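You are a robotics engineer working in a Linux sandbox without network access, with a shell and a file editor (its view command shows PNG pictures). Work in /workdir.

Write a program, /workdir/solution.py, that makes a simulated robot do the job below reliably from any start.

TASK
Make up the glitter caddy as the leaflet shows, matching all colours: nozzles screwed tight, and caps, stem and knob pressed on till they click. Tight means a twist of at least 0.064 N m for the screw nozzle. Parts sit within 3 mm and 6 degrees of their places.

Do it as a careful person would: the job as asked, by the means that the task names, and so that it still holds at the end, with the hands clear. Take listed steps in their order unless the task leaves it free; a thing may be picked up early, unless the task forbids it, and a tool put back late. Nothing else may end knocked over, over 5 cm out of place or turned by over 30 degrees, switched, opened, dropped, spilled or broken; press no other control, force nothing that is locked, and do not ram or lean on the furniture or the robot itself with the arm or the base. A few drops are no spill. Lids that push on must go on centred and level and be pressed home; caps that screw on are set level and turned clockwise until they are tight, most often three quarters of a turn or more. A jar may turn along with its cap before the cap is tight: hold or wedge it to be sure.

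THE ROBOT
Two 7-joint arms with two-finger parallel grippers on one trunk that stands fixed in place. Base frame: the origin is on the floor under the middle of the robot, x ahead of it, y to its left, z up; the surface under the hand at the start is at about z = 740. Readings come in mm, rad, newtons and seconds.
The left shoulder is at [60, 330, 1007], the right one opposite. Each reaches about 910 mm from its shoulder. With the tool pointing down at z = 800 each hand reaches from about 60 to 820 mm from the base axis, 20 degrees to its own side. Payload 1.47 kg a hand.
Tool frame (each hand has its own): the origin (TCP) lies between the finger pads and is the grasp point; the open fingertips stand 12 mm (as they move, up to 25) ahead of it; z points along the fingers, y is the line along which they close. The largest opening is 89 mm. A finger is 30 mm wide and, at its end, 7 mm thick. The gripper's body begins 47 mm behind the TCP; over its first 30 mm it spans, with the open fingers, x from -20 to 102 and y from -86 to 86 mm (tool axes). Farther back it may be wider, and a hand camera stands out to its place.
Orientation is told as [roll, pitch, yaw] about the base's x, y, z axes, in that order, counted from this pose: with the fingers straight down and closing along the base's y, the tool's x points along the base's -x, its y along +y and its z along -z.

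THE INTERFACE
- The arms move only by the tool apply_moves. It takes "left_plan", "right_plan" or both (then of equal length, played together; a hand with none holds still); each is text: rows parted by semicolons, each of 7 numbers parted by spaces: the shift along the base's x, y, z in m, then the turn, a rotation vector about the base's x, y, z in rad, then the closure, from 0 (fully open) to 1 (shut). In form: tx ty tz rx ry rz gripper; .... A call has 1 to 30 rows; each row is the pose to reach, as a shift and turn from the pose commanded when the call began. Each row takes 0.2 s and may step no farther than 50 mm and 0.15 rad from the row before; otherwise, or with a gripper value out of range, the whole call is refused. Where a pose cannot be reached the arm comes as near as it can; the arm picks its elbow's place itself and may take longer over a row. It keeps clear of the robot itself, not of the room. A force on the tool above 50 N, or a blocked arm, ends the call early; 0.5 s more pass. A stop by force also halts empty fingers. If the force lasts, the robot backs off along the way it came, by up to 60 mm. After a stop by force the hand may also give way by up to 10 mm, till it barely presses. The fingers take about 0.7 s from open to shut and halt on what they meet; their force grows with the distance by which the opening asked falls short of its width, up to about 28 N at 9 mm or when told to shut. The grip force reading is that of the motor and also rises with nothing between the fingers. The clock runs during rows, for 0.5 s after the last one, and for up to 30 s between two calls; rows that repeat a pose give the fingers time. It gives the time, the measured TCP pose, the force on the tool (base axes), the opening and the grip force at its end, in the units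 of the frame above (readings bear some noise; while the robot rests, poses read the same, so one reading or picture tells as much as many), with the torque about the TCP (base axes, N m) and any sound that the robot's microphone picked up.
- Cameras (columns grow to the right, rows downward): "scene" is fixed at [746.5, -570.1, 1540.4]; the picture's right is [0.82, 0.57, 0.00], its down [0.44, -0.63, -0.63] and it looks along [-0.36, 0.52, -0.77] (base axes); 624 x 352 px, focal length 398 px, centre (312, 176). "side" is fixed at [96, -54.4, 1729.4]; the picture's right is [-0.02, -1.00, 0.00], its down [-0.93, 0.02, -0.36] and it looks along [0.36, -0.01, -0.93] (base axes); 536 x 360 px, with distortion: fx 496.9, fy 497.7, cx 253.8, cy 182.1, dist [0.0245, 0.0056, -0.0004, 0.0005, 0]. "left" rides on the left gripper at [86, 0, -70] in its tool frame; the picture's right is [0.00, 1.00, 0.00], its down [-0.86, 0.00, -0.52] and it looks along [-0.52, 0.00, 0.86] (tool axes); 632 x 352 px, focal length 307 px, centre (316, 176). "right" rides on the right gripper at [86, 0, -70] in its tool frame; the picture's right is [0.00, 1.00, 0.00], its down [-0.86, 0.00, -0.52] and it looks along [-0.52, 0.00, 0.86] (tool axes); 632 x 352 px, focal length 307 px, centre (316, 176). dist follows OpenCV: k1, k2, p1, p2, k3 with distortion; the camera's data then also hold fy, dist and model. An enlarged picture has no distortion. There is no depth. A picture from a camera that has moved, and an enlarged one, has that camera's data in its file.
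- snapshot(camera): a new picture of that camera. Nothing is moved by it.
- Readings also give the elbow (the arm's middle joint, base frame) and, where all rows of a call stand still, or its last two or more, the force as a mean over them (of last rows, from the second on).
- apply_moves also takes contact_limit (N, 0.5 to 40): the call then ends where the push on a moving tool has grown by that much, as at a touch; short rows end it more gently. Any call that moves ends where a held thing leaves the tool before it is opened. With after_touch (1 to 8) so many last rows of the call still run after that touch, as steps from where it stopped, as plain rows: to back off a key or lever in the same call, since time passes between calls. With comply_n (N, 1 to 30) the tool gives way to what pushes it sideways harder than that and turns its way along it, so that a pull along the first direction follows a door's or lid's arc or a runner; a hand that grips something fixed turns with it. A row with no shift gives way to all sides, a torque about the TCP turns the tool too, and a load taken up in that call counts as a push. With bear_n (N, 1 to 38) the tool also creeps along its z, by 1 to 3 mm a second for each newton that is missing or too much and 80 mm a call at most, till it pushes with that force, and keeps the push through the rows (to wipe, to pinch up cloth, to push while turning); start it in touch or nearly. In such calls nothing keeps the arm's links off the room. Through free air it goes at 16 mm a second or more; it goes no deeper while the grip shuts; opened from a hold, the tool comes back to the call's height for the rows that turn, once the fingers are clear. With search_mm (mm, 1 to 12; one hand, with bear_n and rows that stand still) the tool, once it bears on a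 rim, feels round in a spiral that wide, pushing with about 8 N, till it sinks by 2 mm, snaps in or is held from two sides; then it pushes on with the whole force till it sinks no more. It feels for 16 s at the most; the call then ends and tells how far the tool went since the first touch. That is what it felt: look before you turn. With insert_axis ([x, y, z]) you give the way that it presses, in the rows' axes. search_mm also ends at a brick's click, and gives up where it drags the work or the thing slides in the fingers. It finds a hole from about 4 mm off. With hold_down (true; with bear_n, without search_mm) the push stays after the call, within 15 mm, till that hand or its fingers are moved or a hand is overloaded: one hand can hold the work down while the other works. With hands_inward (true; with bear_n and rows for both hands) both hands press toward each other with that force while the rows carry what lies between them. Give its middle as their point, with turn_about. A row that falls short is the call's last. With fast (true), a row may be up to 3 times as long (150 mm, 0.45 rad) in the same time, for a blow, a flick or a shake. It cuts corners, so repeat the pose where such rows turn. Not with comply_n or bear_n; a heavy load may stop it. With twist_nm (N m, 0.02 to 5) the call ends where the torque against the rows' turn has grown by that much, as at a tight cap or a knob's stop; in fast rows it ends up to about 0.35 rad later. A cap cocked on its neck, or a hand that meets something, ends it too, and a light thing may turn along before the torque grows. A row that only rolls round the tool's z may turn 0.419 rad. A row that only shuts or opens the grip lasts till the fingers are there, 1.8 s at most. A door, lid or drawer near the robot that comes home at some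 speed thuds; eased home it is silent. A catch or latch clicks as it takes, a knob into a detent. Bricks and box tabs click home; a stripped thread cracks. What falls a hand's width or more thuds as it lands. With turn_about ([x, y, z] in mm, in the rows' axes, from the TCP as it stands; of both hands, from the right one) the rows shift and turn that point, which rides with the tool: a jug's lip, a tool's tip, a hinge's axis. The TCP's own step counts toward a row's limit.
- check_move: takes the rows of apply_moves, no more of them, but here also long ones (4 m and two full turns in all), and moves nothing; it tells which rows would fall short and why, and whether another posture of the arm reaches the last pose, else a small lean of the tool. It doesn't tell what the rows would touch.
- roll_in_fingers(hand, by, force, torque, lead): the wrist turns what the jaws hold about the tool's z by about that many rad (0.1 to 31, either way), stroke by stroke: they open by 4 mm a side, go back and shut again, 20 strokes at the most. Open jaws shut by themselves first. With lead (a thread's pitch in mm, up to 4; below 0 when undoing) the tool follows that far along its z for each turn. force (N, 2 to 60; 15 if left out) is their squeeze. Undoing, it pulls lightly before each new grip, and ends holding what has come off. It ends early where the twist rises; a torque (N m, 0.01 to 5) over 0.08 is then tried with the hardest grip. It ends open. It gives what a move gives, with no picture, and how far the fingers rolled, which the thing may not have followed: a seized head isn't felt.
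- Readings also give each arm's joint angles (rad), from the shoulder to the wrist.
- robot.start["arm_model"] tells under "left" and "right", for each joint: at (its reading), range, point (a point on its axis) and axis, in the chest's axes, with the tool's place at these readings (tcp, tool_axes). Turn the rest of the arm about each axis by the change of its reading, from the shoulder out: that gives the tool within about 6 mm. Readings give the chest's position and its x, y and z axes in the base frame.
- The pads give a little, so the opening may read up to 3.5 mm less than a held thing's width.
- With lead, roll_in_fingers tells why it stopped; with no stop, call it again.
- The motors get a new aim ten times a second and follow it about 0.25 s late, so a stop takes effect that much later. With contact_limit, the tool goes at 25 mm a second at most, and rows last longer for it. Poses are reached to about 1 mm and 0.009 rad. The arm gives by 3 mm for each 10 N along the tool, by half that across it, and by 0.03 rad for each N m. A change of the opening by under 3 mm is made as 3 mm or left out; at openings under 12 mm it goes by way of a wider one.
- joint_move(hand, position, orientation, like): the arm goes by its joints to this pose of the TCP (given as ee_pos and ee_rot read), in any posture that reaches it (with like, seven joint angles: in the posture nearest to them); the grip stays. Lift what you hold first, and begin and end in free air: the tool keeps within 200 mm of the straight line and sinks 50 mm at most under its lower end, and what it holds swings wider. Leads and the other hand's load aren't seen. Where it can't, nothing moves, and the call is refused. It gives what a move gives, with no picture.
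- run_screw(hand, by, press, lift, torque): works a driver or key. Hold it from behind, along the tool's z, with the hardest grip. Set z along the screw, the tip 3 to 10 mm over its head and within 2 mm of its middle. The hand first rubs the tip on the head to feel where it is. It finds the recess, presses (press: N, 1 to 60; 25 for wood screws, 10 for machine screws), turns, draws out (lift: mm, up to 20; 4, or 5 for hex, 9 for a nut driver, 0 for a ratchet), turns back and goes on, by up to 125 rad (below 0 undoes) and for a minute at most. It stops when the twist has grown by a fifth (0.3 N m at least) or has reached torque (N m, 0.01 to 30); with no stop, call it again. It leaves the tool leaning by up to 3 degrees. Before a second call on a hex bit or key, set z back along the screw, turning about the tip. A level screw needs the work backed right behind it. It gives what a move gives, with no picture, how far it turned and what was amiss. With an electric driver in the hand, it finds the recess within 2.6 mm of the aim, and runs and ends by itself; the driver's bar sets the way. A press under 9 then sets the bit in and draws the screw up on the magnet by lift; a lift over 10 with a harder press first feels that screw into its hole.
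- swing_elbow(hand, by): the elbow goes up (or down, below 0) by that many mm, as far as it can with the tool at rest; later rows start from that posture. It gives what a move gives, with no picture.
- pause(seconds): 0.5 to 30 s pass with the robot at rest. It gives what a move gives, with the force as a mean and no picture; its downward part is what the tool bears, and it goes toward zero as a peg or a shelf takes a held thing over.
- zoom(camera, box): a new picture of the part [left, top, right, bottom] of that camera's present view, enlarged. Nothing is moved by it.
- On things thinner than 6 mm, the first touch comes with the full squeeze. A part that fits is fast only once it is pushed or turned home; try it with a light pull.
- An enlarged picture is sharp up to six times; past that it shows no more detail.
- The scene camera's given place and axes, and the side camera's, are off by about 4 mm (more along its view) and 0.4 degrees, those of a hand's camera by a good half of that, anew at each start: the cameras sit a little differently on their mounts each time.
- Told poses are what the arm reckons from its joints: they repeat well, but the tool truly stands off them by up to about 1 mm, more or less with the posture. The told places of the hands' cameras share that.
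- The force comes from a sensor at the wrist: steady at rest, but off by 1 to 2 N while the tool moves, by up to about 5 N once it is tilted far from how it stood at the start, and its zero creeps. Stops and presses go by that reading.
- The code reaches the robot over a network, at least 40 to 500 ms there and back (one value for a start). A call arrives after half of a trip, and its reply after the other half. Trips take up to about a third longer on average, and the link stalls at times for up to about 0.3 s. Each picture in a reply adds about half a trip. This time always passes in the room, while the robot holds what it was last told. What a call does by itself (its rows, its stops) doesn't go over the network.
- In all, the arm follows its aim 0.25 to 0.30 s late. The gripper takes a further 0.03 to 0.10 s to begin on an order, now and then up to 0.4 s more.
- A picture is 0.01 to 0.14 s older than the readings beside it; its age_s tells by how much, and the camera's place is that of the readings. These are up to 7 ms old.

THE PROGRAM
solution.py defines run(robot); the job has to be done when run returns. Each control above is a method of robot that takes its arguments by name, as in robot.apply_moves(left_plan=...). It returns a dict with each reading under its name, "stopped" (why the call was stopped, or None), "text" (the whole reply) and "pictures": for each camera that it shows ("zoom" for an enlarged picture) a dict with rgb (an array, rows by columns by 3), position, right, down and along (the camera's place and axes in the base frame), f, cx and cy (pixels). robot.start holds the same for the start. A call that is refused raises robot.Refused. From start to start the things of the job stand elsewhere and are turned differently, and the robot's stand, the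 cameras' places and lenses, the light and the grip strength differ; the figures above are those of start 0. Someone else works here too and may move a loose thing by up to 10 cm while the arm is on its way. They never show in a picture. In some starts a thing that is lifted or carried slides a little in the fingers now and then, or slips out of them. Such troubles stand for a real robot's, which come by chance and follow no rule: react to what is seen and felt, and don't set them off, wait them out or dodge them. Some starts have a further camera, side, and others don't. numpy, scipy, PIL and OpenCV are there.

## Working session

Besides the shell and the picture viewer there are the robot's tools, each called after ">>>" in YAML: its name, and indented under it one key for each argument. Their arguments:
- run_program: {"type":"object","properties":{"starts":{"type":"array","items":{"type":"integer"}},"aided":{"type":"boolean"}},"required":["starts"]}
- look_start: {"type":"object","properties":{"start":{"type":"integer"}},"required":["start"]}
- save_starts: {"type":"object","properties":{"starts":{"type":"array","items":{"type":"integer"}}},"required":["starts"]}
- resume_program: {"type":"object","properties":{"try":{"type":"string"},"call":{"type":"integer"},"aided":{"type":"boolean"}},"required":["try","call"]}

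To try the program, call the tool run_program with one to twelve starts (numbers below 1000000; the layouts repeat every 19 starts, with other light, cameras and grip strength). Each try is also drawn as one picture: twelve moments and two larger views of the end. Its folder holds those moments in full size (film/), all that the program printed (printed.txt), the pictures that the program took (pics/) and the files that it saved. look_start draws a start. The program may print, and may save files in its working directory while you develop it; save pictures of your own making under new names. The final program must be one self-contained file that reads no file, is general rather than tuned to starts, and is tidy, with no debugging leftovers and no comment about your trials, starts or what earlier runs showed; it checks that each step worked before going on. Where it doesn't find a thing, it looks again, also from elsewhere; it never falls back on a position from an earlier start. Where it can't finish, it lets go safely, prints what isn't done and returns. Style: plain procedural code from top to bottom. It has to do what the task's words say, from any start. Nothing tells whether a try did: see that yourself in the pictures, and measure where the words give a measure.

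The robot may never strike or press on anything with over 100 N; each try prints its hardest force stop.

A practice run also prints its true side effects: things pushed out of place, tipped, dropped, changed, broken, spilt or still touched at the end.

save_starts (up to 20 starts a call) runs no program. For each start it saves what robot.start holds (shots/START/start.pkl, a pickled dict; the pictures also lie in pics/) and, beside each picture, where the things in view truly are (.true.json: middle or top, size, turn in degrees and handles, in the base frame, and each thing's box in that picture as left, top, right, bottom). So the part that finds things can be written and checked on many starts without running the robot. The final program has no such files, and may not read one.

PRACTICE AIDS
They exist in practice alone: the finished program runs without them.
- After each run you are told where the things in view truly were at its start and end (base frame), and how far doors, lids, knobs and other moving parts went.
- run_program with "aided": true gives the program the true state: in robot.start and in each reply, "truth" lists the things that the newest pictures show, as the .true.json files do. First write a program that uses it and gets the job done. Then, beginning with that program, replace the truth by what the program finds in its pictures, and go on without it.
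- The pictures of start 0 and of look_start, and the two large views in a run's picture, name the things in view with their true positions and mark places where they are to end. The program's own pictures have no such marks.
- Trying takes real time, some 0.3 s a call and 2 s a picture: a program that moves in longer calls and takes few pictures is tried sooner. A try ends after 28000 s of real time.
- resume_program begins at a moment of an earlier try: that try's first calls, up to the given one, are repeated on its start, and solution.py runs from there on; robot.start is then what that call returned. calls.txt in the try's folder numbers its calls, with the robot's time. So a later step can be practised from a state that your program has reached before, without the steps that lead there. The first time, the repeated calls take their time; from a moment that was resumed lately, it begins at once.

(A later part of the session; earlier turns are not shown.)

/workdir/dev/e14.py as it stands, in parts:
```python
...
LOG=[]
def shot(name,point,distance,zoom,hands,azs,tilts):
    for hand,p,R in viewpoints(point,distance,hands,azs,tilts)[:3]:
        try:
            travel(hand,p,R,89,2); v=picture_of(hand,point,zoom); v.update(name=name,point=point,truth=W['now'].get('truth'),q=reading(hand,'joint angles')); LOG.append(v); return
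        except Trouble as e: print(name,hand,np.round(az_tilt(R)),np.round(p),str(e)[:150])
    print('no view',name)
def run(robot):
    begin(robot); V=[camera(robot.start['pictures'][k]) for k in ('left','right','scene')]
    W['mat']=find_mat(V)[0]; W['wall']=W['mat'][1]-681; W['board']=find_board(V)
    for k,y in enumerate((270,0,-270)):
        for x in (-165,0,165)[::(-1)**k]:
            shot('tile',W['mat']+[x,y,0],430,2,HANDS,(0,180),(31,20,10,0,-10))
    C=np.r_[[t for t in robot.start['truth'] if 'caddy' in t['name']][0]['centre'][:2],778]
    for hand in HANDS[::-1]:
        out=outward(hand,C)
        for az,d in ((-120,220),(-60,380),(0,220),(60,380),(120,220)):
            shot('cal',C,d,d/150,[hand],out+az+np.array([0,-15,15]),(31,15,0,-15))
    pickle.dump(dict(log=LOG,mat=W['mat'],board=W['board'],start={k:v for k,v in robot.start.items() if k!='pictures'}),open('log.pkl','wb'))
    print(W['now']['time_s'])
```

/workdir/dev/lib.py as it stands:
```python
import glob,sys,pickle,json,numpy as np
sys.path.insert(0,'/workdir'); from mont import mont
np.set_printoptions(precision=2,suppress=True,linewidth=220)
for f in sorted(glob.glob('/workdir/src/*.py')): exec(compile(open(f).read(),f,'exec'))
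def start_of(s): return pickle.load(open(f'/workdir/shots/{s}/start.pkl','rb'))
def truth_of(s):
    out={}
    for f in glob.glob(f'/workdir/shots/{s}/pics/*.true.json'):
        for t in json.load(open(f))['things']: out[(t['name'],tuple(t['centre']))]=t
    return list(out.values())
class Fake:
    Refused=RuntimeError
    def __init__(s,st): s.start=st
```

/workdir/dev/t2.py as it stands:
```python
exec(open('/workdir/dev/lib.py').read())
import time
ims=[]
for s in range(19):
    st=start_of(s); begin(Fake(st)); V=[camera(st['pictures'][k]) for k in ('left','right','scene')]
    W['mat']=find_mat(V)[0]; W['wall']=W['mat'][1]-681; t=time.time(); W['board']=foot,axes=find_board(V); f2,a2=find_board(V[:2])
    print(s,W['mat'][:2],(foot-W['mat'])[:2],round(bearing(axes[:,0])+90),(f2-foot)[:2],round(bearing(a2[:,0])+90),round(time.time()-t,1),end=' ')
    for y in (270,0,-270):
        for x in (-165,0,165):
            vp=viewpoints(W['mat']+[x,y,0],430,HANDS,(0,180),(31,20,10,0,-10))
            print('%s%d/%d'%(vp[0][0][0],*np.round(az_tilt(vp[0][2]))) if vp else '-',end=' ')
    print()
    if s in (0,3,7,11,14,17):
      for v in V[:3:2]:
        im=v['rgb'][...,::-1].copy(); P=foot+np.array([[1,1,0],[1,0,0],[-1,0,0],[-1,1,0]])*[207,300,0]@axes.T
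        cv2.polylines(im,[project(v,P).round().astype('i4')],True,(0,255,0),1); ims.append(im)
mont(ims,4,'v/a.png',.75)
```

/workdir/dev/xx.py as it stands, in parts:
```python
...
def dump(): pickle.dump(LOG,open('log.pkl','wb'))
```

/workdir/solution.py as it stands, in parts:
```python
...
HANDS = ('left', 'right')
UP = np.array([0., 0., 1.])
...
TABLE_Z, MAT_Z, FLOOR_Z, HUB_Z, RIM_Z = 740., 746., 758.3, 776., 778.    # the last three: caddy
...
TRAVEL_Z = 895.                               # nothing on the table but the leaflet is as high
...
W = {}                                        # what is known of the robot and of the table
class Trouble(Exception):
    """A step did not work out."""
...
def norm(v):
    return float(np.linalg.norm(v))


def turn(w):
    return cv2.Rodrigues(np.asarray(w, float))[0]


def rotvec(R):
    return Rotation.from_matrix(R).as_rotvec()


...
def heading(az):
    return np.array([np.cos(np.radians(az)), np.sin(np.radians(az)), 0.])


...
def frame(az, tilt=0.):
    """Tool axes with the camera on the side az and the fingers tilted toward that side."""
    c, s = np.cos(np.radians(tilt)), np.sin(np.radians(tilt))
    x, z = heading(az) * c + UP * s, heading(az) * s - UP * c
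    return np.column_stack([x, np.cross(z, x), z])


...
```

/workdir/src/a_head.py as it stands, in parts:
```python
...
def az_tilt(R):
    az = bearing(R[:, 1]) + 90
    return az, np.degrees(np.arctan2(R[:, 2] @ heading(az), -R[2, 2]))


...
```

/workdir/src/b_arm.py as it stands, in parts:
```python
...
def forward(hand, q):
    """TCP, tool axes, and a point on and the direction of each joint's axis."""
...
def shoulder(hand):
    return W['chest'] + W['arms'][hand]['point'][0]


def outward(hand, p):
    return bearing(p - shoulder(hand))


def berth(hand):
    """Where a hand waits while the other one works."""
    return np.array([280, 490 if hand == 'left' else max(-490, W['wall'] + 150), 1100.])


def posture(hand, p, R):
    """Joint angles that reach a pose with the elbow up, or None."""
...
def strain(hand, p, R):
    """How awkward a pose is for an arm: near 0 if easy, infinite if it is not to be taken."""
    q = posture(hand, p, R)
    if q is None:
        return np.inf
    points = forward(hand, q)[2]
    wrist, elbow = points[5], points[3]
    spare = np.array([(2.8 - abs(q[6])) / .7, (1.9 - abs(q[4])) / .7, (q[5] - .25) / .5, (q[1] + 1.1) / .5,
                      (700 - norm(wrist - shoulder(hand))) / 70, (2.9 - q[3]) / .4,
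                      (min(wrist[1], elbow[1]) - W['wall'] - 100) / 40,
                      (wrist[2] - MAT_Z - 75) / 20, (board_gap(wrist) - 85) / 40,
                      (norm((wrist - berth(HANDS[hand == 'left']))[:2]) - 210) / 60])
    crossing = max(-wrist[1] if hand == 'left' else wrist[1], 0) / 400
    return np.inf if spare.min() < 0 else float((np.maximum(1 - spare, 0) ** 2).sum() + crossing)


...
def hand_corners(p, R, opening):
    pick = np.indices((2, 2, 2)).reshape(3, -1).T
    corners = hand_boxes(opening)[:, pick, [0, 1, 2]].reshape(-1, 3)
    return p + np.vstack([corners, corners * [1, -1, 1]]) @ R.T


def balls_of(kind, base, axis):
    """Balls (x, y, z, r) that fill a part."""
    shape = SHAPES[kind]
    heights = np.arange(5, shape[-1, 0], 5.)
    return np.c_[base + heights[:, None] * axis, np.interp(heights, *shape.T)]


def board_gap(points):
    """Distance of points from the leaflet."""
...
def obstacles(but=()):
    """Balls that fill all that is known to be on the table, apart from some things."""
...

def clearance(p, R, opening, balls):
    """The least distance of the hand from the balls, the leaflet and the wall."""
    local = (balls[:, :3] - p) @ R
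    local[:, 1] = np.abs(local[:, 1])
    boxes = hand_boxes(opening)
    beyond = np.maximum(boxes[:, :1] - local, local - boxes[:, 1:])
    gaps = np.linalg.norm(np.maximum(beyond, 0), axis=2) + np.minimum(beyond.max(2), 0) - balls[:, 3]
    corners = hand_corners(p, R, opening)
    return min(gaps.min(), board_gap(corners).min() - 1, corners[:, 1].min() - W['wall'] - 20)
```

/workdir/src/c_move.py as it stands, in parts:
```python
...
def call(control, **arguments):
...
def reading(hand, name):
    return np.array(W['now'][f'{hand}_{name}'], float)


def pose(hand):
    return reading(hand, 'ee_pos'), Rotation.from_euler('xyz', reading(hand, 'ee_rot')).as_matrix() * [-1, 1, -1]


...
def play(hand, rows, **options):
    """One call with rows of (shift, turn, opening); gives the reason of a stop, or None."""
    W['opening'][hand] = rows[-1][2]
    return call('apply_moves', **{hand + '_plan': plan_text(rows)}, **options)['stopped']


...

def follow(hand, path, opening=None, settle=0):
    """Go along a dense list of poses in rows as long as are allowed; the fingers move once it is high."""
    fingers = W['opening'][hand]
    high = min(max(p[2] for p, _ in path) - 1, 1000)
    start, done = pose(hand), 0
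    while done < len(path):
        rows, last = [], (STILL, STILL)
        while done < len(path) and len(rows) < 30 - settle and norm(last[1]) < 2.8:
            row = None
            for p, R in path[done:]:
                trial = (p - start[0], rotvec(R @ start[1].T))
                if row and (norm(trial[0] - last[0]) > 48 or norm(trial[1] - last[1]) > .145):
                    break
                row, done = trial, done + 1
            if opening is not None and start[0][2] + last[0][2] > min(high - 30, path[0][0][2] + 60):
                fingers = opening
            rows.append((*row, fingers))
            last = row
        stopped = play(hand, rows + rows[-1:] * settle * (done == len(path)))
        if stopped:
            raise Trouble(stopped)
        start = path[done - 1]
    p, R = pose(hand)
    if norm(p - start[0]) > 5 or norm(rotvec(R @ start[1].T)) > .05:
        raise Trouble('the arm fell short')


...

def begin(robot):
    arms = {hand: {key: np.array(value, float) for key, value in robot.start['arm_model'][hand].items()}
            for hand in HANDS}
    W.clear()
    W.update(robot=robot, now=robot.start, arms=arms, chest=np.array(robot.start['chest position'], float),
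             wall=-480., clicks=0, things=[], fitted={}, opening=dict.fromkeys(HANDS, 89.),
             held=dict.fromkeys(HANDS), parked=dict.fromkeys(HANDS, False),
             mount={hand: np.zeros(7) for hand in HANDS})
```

```bash
cd /workdir && python3 - <<'E'
exec(open('/workdir/dev/lib.py').read())
for s in (19,20,21,25):
    D=pickle.load(open(f'runs/022_start{s}/log.pkl','rb')); begin(Fake(D['start'])); print(s,D['mat'],'wall',D['mat'][1]-681)
    for v in D['log']:
        if v['hand']=='right':
            p,R=v['tool']; pts=forward('right',v['q'])[2]; q=posture('right',p,R)
            print(' ',v['name'],p.round(),np.round(az_tilt(R)),v['q'],'elbow',pts[3].round(),'wrist',pts[5].round(),'mine',q)
E
sed -n 20,50p runs/022_start21/calls.txt | cut -c1-150; python3 -c "
import pickle,numpy as np
np.set_printoptions(precision=2,suppress=True)
st=pickle.load(open('/workdir/shots/0/start.pkl','rb'))
for k,v in st['arm_model']['right'].items(): print(k,np.array(v).tolist())"
```

```text
19 [452. -18. 746.] wall -699.0
  tile [ 250.  252. 1072.] [ 0. 31.] [ 1.57  0.39 -0.16  1.35 -0.49  1.35  1.52] elbow [  68. -171. 1259.] wrist [ 119.  175. 1281.] mine [ 1.47  0.39 -0.03  1.34 -0.54  1.37  1.54]
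  tile [ 416.  252. 1072.] [-0. 31.] [ 1.3   0.58 -0.2   1.09 -0.4   1.27  1.23] elbow [ 124. -137. 1224.] wrist [ 266.  181. 1270.] mine [ 1.21  0.57 -0.05  1.08 -0.49  1.3   1.27]
  tile [ 478. -288. 1072.] [ 0. 20.] [-0.48 -0.54  0.49  2.29  0.3   1.   -0.14] elbow [ -27. -257. 1282.] wrist [ 324. -278. 1279.] mine [ 0.11 -0.47  0.01  2.3  -0.04  0.97  0.13]
  tile [ 581. -288. 1072.] [ 0. 31.] [-0.55 -0.28  0.59  2.19  0.21  0.65 -0.07] elbow [  42. -285. 1301.] wrist [ 388. -285. 1244.] mine [ 0.08 -0.23  0.01  2.2  -0.07  0.63  0.13]
  cal [477.  18. 893.] [-69.  31.] [ 0.27  0.7   0.85  1.53 -0.89  1.6   2.5 ] elbow [ 256. -234. 1210.] wrist [ 409.   73. 1136.] mine [ 0.91  0.52 -0.03  1.57 -0.46  1.36  2.26]
  cal [ 458.   -2. 1054.] [-24.  31.] [-0.46 -0.07  1.32  1.92 -0.5   1.12  1.47] elbow [  75. -281. 1300.] wrist [ 305.  -18. 1261.] mine [ 0.88 -0.01  0.01  1.91 -0.57  1.15  1.52]
  cal [488. -17. 900.] [21. 15.] [-0.33  0.23  1.01  2.16 -0.46  0.64  0.61] elbow [ 165. -319. 1286.] wrist [ 387. -102. 1122.] mine [ 0.65  0.12 -0.    2.18 -0.13  0.59  0.38]
  cal [ 485.  -52. 1054.] [81. 31.] [-0.51 -0.2   0.84  2.05  0.72  1.06 -1.38] elbow [  58. -284. 1301.] wrist [ 390. -178. 1259.] mine [ 0.45 -0.13 -0.03  2.07  0.54  0.97 -1.26]
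  cal [520. -39. 894.] [141.  31.] [-0.33  0.73  0.94  1.59 -0.07  1.27 -1.91] elbow [ 282. -361. 1204.] wrist [ 558. -161. 1119.] mine [ 0.35  0.52  0.03  1.57  0.46  1.36 -2.26]
20 [398. 138. 746.] wall -543.0
  tile [ 196.  138. 1072.] [-0. 31.] [-0.2  -0.76  1.32  1.89  0.26  1.22  1.07] elbow [-118. -241. 1228.] wrist [  36.   72. 1264.] mine [ 1.52 -0.03  0.02  1.87 -0.56  1.33  1.68]
  cal [415. 153. 894.] [-55.  31.] [-1.34 -1.15  1.85  1.25  0.55  1.48  1.65] elbow [  47.  -52. 1112.] wrist [ 282.  208. 1109.] mine [ 1.14  0.72 -0.04  1.26 -0.44  1.45  2.18]
  cal [ 400.  120. 1054.] [ 5. 31.] [-0.72 -0.63  1.5   1.89  0.31  0.9   0.67] elbow [ -33. -179. 1246.] wrist [ 226.   58. 1234.] mine [ 1.07  0.05  0.    1.87 -0.55  0.98  1.24]
  cal [433. 121. 899.] [35. 15.] [-1.34 -0.51  2.13  1.93  0.54  0.74 -0.08] elbow [  65. -157. 1249.] wrist [ 320.   46. 1119.] mine [ 0.9   0.29 -0.01  1.95 -0.1   0.65  0.36]
  cal [ 440.   87. 1055.] [96. 31.] [-1.49 -0.09  2.13  1.86  0.64  1.01 -1.3 ] elbow [ 100. -272. 1296.] wrist [ 380.  -65. 1255.] mine [ 0.69  0.05 -0.01  1.87  0.55  0.97 -1.24]
  cal [470. 107. 894.] [155.  31.] [-2.12 -0.81  2.52  1.23  0.85  1.62 -2.37] elbow [ 213. -140. 1178.] wrist [ 520.   25. 1133.] mine [ 0.61  0.72  0.04  1.26  0.44  1.45 -2.18]
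21 [454.  88. 746.] wall -593.0
  tile [ 583. -182. 1072.] [-0. 31.] [-0.51 -0.21  0.78  2.1  -0.01  0.67  0.3 ] elbow [  57. -286. 1301.] wrist [ 394. -205. 1247.] mine [ 0.29 -0.14  0.03  2.09 -0.25  0.69  0.48]
  cal [472. 122. 894.] [-61.  31.] [ 0.65  0.88  0.66  1.13 -0.9   1.67  2.35] elbow [ 241. -152. 1162.] wrist [ 385.  167. 1133.] mine [ 1.04  0.78 -0.05  1.17 -0.44  1.48  2.17]
  cal [ 454.   91. 1054.] [-1. 31.] [-0.11  0.23  1.19  1.79 -0.78  1.1   1.36] elbow [ 151. -291. 1288.] wrist [ 313.   19. 1258.] mine [ 0.96  0.09  0.    1.82 -0.54  0.98  1.22]
  cal [487.  88. 900.] [29. 15.] [-0.15  0.62  1.11  1.85 -0.85  0.88  0.82] elbow [ 255. -311. 1231.] wrist [ 414.  -18. 1124.] mine [ 0.8   0.33 -0.01  1.9  -0.11  0.66  0.36]
  cal [ 490.   54. 1055.] [89. 31.] [-0.66  0.92  1.72  1.81 -0.69  1.05 -0.42] elbow [ 272. -429. 1191.] wrist [ 456. -132. 1231.] mine [ 0.59  0.09 -0.    1.82  0.54  0.98 -1.22]
  cal [521.  71. 893.] [149.  31.] [-0.11  1.29  1.44  1.14 -0.72  1.59 -1.58] elbow [ 348. -310. 1081.] wrist [ 592.  -59. 1105.] mine [ 0.51  0.78  0.05  1.16  0.44  1.49 -2.16]
25 [502.  44. 746.] wall -637.0
  tile [ 466. -226. 1072.] [ 0. 31.] [-0.46 -0.75  0.63  2.46  0.48  0.81 -0.1 ] elbow [ -77. -228. 1251.] wrist [ 274. -220. 1245.] mine [ 0.25 -0.59  0.05  2.48 -0.18  0.74  0.4 ]
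  tile [ 630. -227. 1072.] [ 0. 31.] [-0.88 -0.07  1.06  1.98 -0.07  0.66  0.24] elbow [  99. -305. 1301.] wrist [ 441. -245. 1246.] mine [ 0.2  -0.03  0.01  1.98 -0.18  0.67  0.31]
  cal [530.  74. 893.] [-68.  31.] [ 0.55  0.92  0.65  1.05 -0.92  1.7   2.33] elbow [ 263. -168. 1152.] wrist [ 448.  130. 1132.] mine [ 0.92  0.82 -0.05  1.1  -0.44  1.51  2.16]
  cal [ 508.   45. 1054.] [-8. 31.] [-0.21  0.27  1.18  1.77 -0.81  1.11  1.37] elbow [ 164. -302. 1285.] wrist [ 360.  -12. 1258.] mine [ 0.84  0.11 -0.    1.8  -0.53  0.97  1.22]
  cal [540.  39. 900.] [22. 15.] [-0.24  0.66  1.1   1.8  -0.88  0.92  0.83] elbow [ 263. -331. 1225.] wrist [ 456.  -55. 1125.] mine [ 0.69  0.35 -0.01  1.86 -0.12  0.68  0.37]
  cal [ 539.    4. 1054.] [83. 31.] [-0.74  0.93  1.71  1.77 -0.7   1.06 -0.43] elbow [ 265. -447. 1188.] wrist [ 484. -176. 1230.] mine [ 0.46  0.12  0.    1.79  0.54  0.99 -1.22]
  cal [573.  18. 894.] [142.  31.] [-0.2   1.32  1.47  1.08 -0.76  1.61 -1.58] elbow [ 350. -334. 1076.] wrist [ 626. -119. 1107.] mine [ 0.39  0.81  0.05  1.11  0.44  1.5  -2.15]
20 25.4 s zoom
21 25.9 s check_move
22 28.0 s apply_moves
23 28.4 s zoom
24 28.9 s check_move
25 31.4 s apply_moves
26 31.7 s zoom
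27 32.2 s check_move
28 34.3 s apply_moves
29 34.6 s zoom
30 35.2 s check_move
31 39.1 s apply_moves
32 40.8 s joint_move
33 41.2 s check_move
34 44.4 s apply_moves
35 44.7 s zoom
36 45.2 s check_move
37 48.3 s apply_moves
38 48.7 s zoom
39 49.2 s check_move
40 52.3 s apply_moves
41 52.6 s zoom
42 53.1 s check_move
43 55.5 s apply_moves
44 55.8 s zoom
45 56.3 s check_move
46 59.2 s apply_moves
47 59.6 s zoom
48 60.1 s check_move
49 63.3 s apply_moves
50 63.6 s zoom
at [1.29678, -0.75904, -0.70354, 2.12372, -0.46338, 1.63852, -2.42897]
range [[-3.05433, 3.05433], [-2.02458, 2.05949], [-3.05433, 3.05433], [-0.05236, 3.15905], [-3.05433, 3.05433], [-1.65806, 3.10669], [-3.05433, 3.05433]]
point [[60.0, -330.0, 0.0], [60.0, -330.0, 0.0], [5.4, -524.1, 212.6], [46.0, -505.4, 240.1], [323.8, -311.1, 331.8], [323.8, -311.1, 331.8], [381.2, -261.6, 234.7]]
axis [[0.0, 0.0, 1.0], [-0.9627, 0.2706, 0.0], [-0.1863, -0.6625, 0.7255], [-0.6071, 0.6582, 0.4452], [0.7552, 0.6522, 0.0657], [-0.6536, 0.7569, -0.0009], [-0.0009, -0.002, -1.0]]
slides [False, False, False, False, False, False, False]
tcp [381.1, -261.9, 84.9]
tool_axes [[-1.0, 0.0003, 0.0009], [0.0003, 1.0, -0.002], [-0.0009, -0.002, -1.0]]
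```

View /workdir/runs/022_start21/film.png

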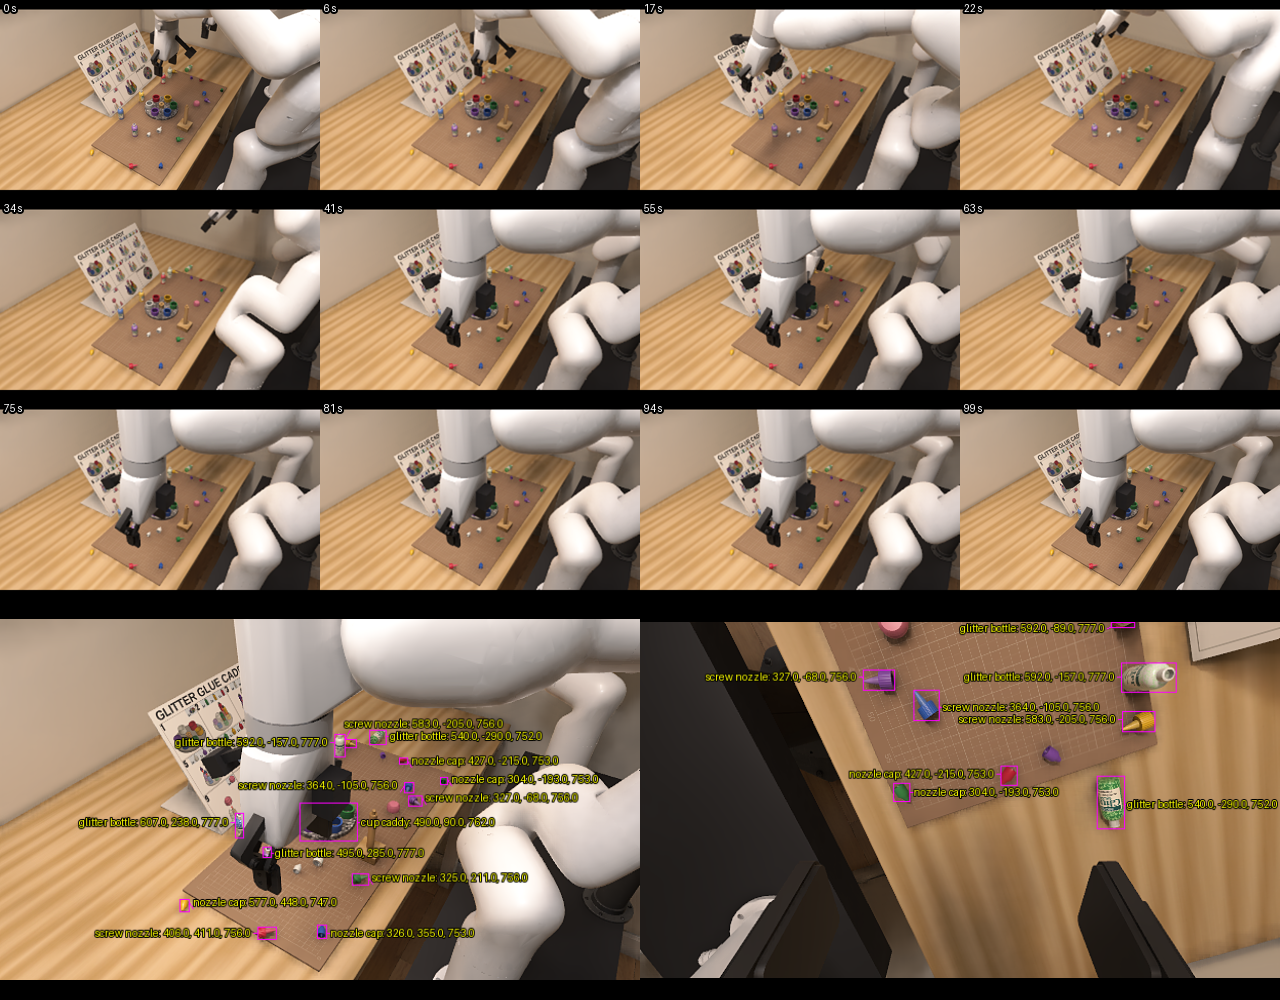

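```bash
cd /workdir && python3 - <<'E'
s=open('src/c_move.py').read()
a=s.index('def follow('); b=s.index('def begin(')
s=s[:a]+'''def follow(hand, poses, settle=0, opening=None):
    """Go straight from pose to pose; then move the fingers, if an opening is given."""
    here, Q = pose(hand)
    rows, last = [], np.zeros(6)
    for p, R in poses:
        goal = np.r_[p - here, rotvec(R @ Q.T)]
        count = int(max(norm((goal - last)[:3]) / 48, norm((goal - last)[3:]) / .145)) + 1
        rows += [(row[:3], row[3:], W['opening'][hand]) for row in np.linspace(last, goal, count + 1)[1:]]
        last = goal
    if opening is not None:
        rows.append((last[:3], last[3:], opening))
    stopped = play(hand, rows + rows[-1:] * settle)
    if stopped:
        raise Trouble(stopped)
    if norm(pose(hand)[0] - p) > 8 or norm(rotvec(pose(hand)[1] @ R.T)) > .06:
        raise Trouble('the arm fell short')


def home_in(hand, p, R):
    """Go straight to a pose nearby and take out what the arm lags by."""
    for _ in range(2):
        if norm(pose(hand)[0] - p) > .3 or norm(rotvec(pose(hand)[1] @ R.T)) > .006:
            follow(hand, [(p, R)], 1)


def load(hand, p, R):
    """Balls that fill what a hand holds, with the hand at a pose."""
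    part = W['held'][hand]
    return balls_of(part['kind'], p + R @ part['base'], R @ part['axis']) if part else np.empty((0, 4))


def extremes(hand, p, R):
    balls = load(hand, p, R)
    return np.vstack([hand_corners(p, R, W['opening'][hand]), balls[:, :3] - balls[:, 3:] * UP])


def way_up(hand, p, R, floor):
    """Poses that lead from p to where the hand and its load are above a height; far out, drawn inward."""
    rise = max(floor - extremes(hand, p, R)[:, 2].min(), 0)
    for inward in (0, 20, 40, 70):
        top = p + UP * rise - inward * heading(outward(hand, p))
        if posture(hand, top, R) is not None and norm(top - 247 * R[:, 2] - shoulder(hand)) < 695:
            break
    return [(p + UP * min(rise, 70), R)] * (inward > 0) + [(top, R)]


def swing_clear(hand, q0, q1):
    """Whether turning the joints evenly keeps the arm off the things, the leaflet and the wall."""
    for q in np.linspace(q0, q1, 17)[1:-1]:
        p, R, points, _ = forward(hand, q)
        corners = extremes(hand, p, R)
        if (corners[:, 2].min() < TRAVEL_Z or board_gap(corners).min() < 15
                or min(corners[:, 1].min(), points[3:, 1].min() - 55) < W['wall'] + 15):
            return False
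    return True


def line_clear(hand, p, R, q):
    """Whether a pose is near enough, and the way to it free enough, to go there straight."""
    here, Q = pose(hand)
    w, balls = rotvec(R @ Q.T), obstacles()
    if norm(p - here) > 220 or norm(w) > 1.7 or np.abs(q - reading(hand, 'joint angles'))[[2, 6]].max() > .9:
        return False
    for s in np.linspace(0, 1, 10)[1:-1]:
        at, turned = here + s * (p - here), turn(s * w) @ Q
        if (min(clearance(at, turned, W['opening'][hand], balls), gap(load(hand, at, turned), balls)) < 8
                or extremes(hand, at, turned)[:, 2].min() < MAT_Z + 15):
            return False
    return True


def by_joints(hand, p, R, q):
    orientation = Rotation.from_matrix(R * [-1, 1, -1]).as_euler('xyz')
    reply = call('joint_move', hand=hand, position=p.tolist(), orientation=orientation.tolist(), like=q.tolist())
    if reply['stopped']:
        raise Trouble(reply['stopped'])


def go(hand, p, R, opening=None, settle=0):
    """Go to a pose: straight if it is near, else up, over by the joints and down."""
    q = posture(hand, p, R)
    if q is None:
        raise Trouble('a pose is out of reach')
    if opening is not None and abs(opening - W['opening'][hand]) < 1:
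        opening = None
    if opening is None and line_clear(hand, p, R, q):
        return follow(hand, [(p, R)], settle)
    for floor in TRAVEL_Z + np.array([10, 40, 80, 130]):
        rising, sinking = way_up(hand, *pose(hand), floor), way_up(hand, p, R, floor)[::-1]
        if opening is not None or norm(rising[-1][0] - pose(hand)[0]) > 3:
            follow(hand, rising, 0, opening)
        opening, q = None, posture(hand, *sinking[0])
        if q is not None and swing_clear(hand, reading(hand, 'joint angles'), q):
            by_joints(hand, *sinking[0], q)
            if settle or norm(sinking[0][0] - p) > 1:
                follow(hand, sinking[1:] + [(p, R)], settle)
            return
    raise Trouble('there is no free way to a pose')


def park(hand):
    if not W['parked'][hand]:
        go(hand, berth(hand), frame(0))
        W['parked'][hand] = True


def travel(hand, p, R, opening=None, settle=0):
    """Go to a pose, with the other arm out of the way."""
    park(HANDS[hand == 'left'])
    W['parked'][hand] = False
    go(hand, p, R, opening, settle)


'''+s[b:]
open('src/c_move.py','w').write(s)
s=open('src/b_arm.py').read()
s=s.replace("""                      (norm((wrist - berth(HANDS[hand == 'left']))[:2]) - 210) / 60])
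    crossing = max(-wrist[1] if hand == 'left' else wrist[1], 0) / 400""","""                      (min(norm((at - berth(other))[:2]) for at in (wrist, p)) - 230) / 60,
                      (norm((wrist - shoulder(other))[:2]) - 270) / 60])
    crossing = max(-wrist[1] if hand == 'left' else wrist[1], 0) / 200""")
s=s.replace("""    wrist, elbow = points[5], points[3]
""","""    wrist, elbow, other = points[5], points[3], HANDS[hand == 'left']
""")
s=s.replace('''def clearance(''','''def gap(some, others):
    """The least distance between two sets of balls."""
    apart = np.linalg.norm(some[:, None, :3] - others[:, :3], axis=2) - some[:, 3:] - others[:, 3]
    return apart.min(initial=np.inf)


def clearance(''')
open('src/b_arm.py','w').write(s)
s=open('dev/e14.py').read()
s=s.replace("print('no view',name)","print('no view',name); raise SystemExit").replace("def run(robot):\n","def run(robot):\n    try: run2(robot)\n    except SystemExit: pass\n    pickle.dump(dict(log=LOG,mat=W['mat'],board=W['board'],start={k:v for k,v in robot.start.items() if k!='pictures'}),open('log.pkl','wb'))\n    print(W['now']['time_s'],max(abs(v['q'][2]) for v in LOG))\ndef run2(robot):\n")
s=s[:s.rindex("    pickle.dump")]
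s=s.replace("print('no view',name); raise SystemExit","print('no view',name)\n    if W.get('bad'): raise SystemExit").replace("str(e)[:150])","str(e)[:100]); W['bad']='blocked' in str(e)")
open('dev/e14.py','w').write(s)
E
cat src/*.py dev/e14.py > solution.py; python3 dev/t2.py | cut -c40-
```

```text
 2.7 l0/10 l0/31 l0/31 l180/31 r0/31 r0/31 r0/10 r0/20 r0/31 
2.5 l0/0 l0/20 l0/31 r180/31 l0/31 l0/31 r180/31 r0/20 r0/31 
.6 l0/10 l0/20 l0/31 r180/31 l0/31 l0/31 l180/31 r0/31 r0/31 
-1 2.9 l0/10 l0/20 l0/31 r180/31 l0/31 l0/31 l180/31 r0/31 r0/31 
.7 r180/31 l0/20 l0/31 l180/31 r0/31 r0/31 r0/0 r0/20 r0/31 
 2.6 l0/10 l0/31 l0/31 l180/31 l0/31 l0/31 r0/10 r0/20 r0/31 
2 2.8 l0/10 l0/31 l0/31 r180/31 r0/31 r0/31 r0/20 r0/31 r0/31 
.7 l0/0 l0/20 l0/31 r180/31 l0/31 l0/31 r180/20 r0/31 r0/31 
 2.5 l0/10 l0/20 l0/31 r180/31 l0/31 l0/31 r0/10 r0/31 r0/31 
 2 2.5 l0/0 l0/20 l0/31 r180/31 l0/31 l0/31 r0/10 r0/20 r0/31 
1 2.4 l0/10 l0/20 l0/31 r180/31 r0/31 r0/31 r0/10 r0/31 r0/31 
2.5 l0/20 l0/31 l0/31 l0/20 l0/31 l0/31 l180/31 r0/31 r0/31 
2.3 l0/0 l0/20 l0/31 l180/31 r0/31 r0/31 r0/0 r0/20 r0/31 
] 2 2.1 l0/10 l0/31 l0/31 r180/31 l0/31 l0/31 l180/31 r0/31 r0/31 
0 2.4 r180/31 l0/20 l0/31 l180/31 l180/31 l0/31 r0/0 r0/20 r0/31 
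2 2.1 l0/10 l0/20 l0/31 r180/31 l0/31 l0/31 r0/10 r0/31 r0/31 
2.2 l0/0 l0/20 l0/31 r180/31 l0/31 l0/31 r180/20 r0/20 r0/31 
 -6 2.2 l0/20 l0/31 l0/31 l0/31 l0/31 l0/31 r0/20 r0/31 r0/31 
0 2.3 l0/10 l0/31 l0/31 l0/31 l0/31 l0/31 r0/10 r0/31 r0/31 
```

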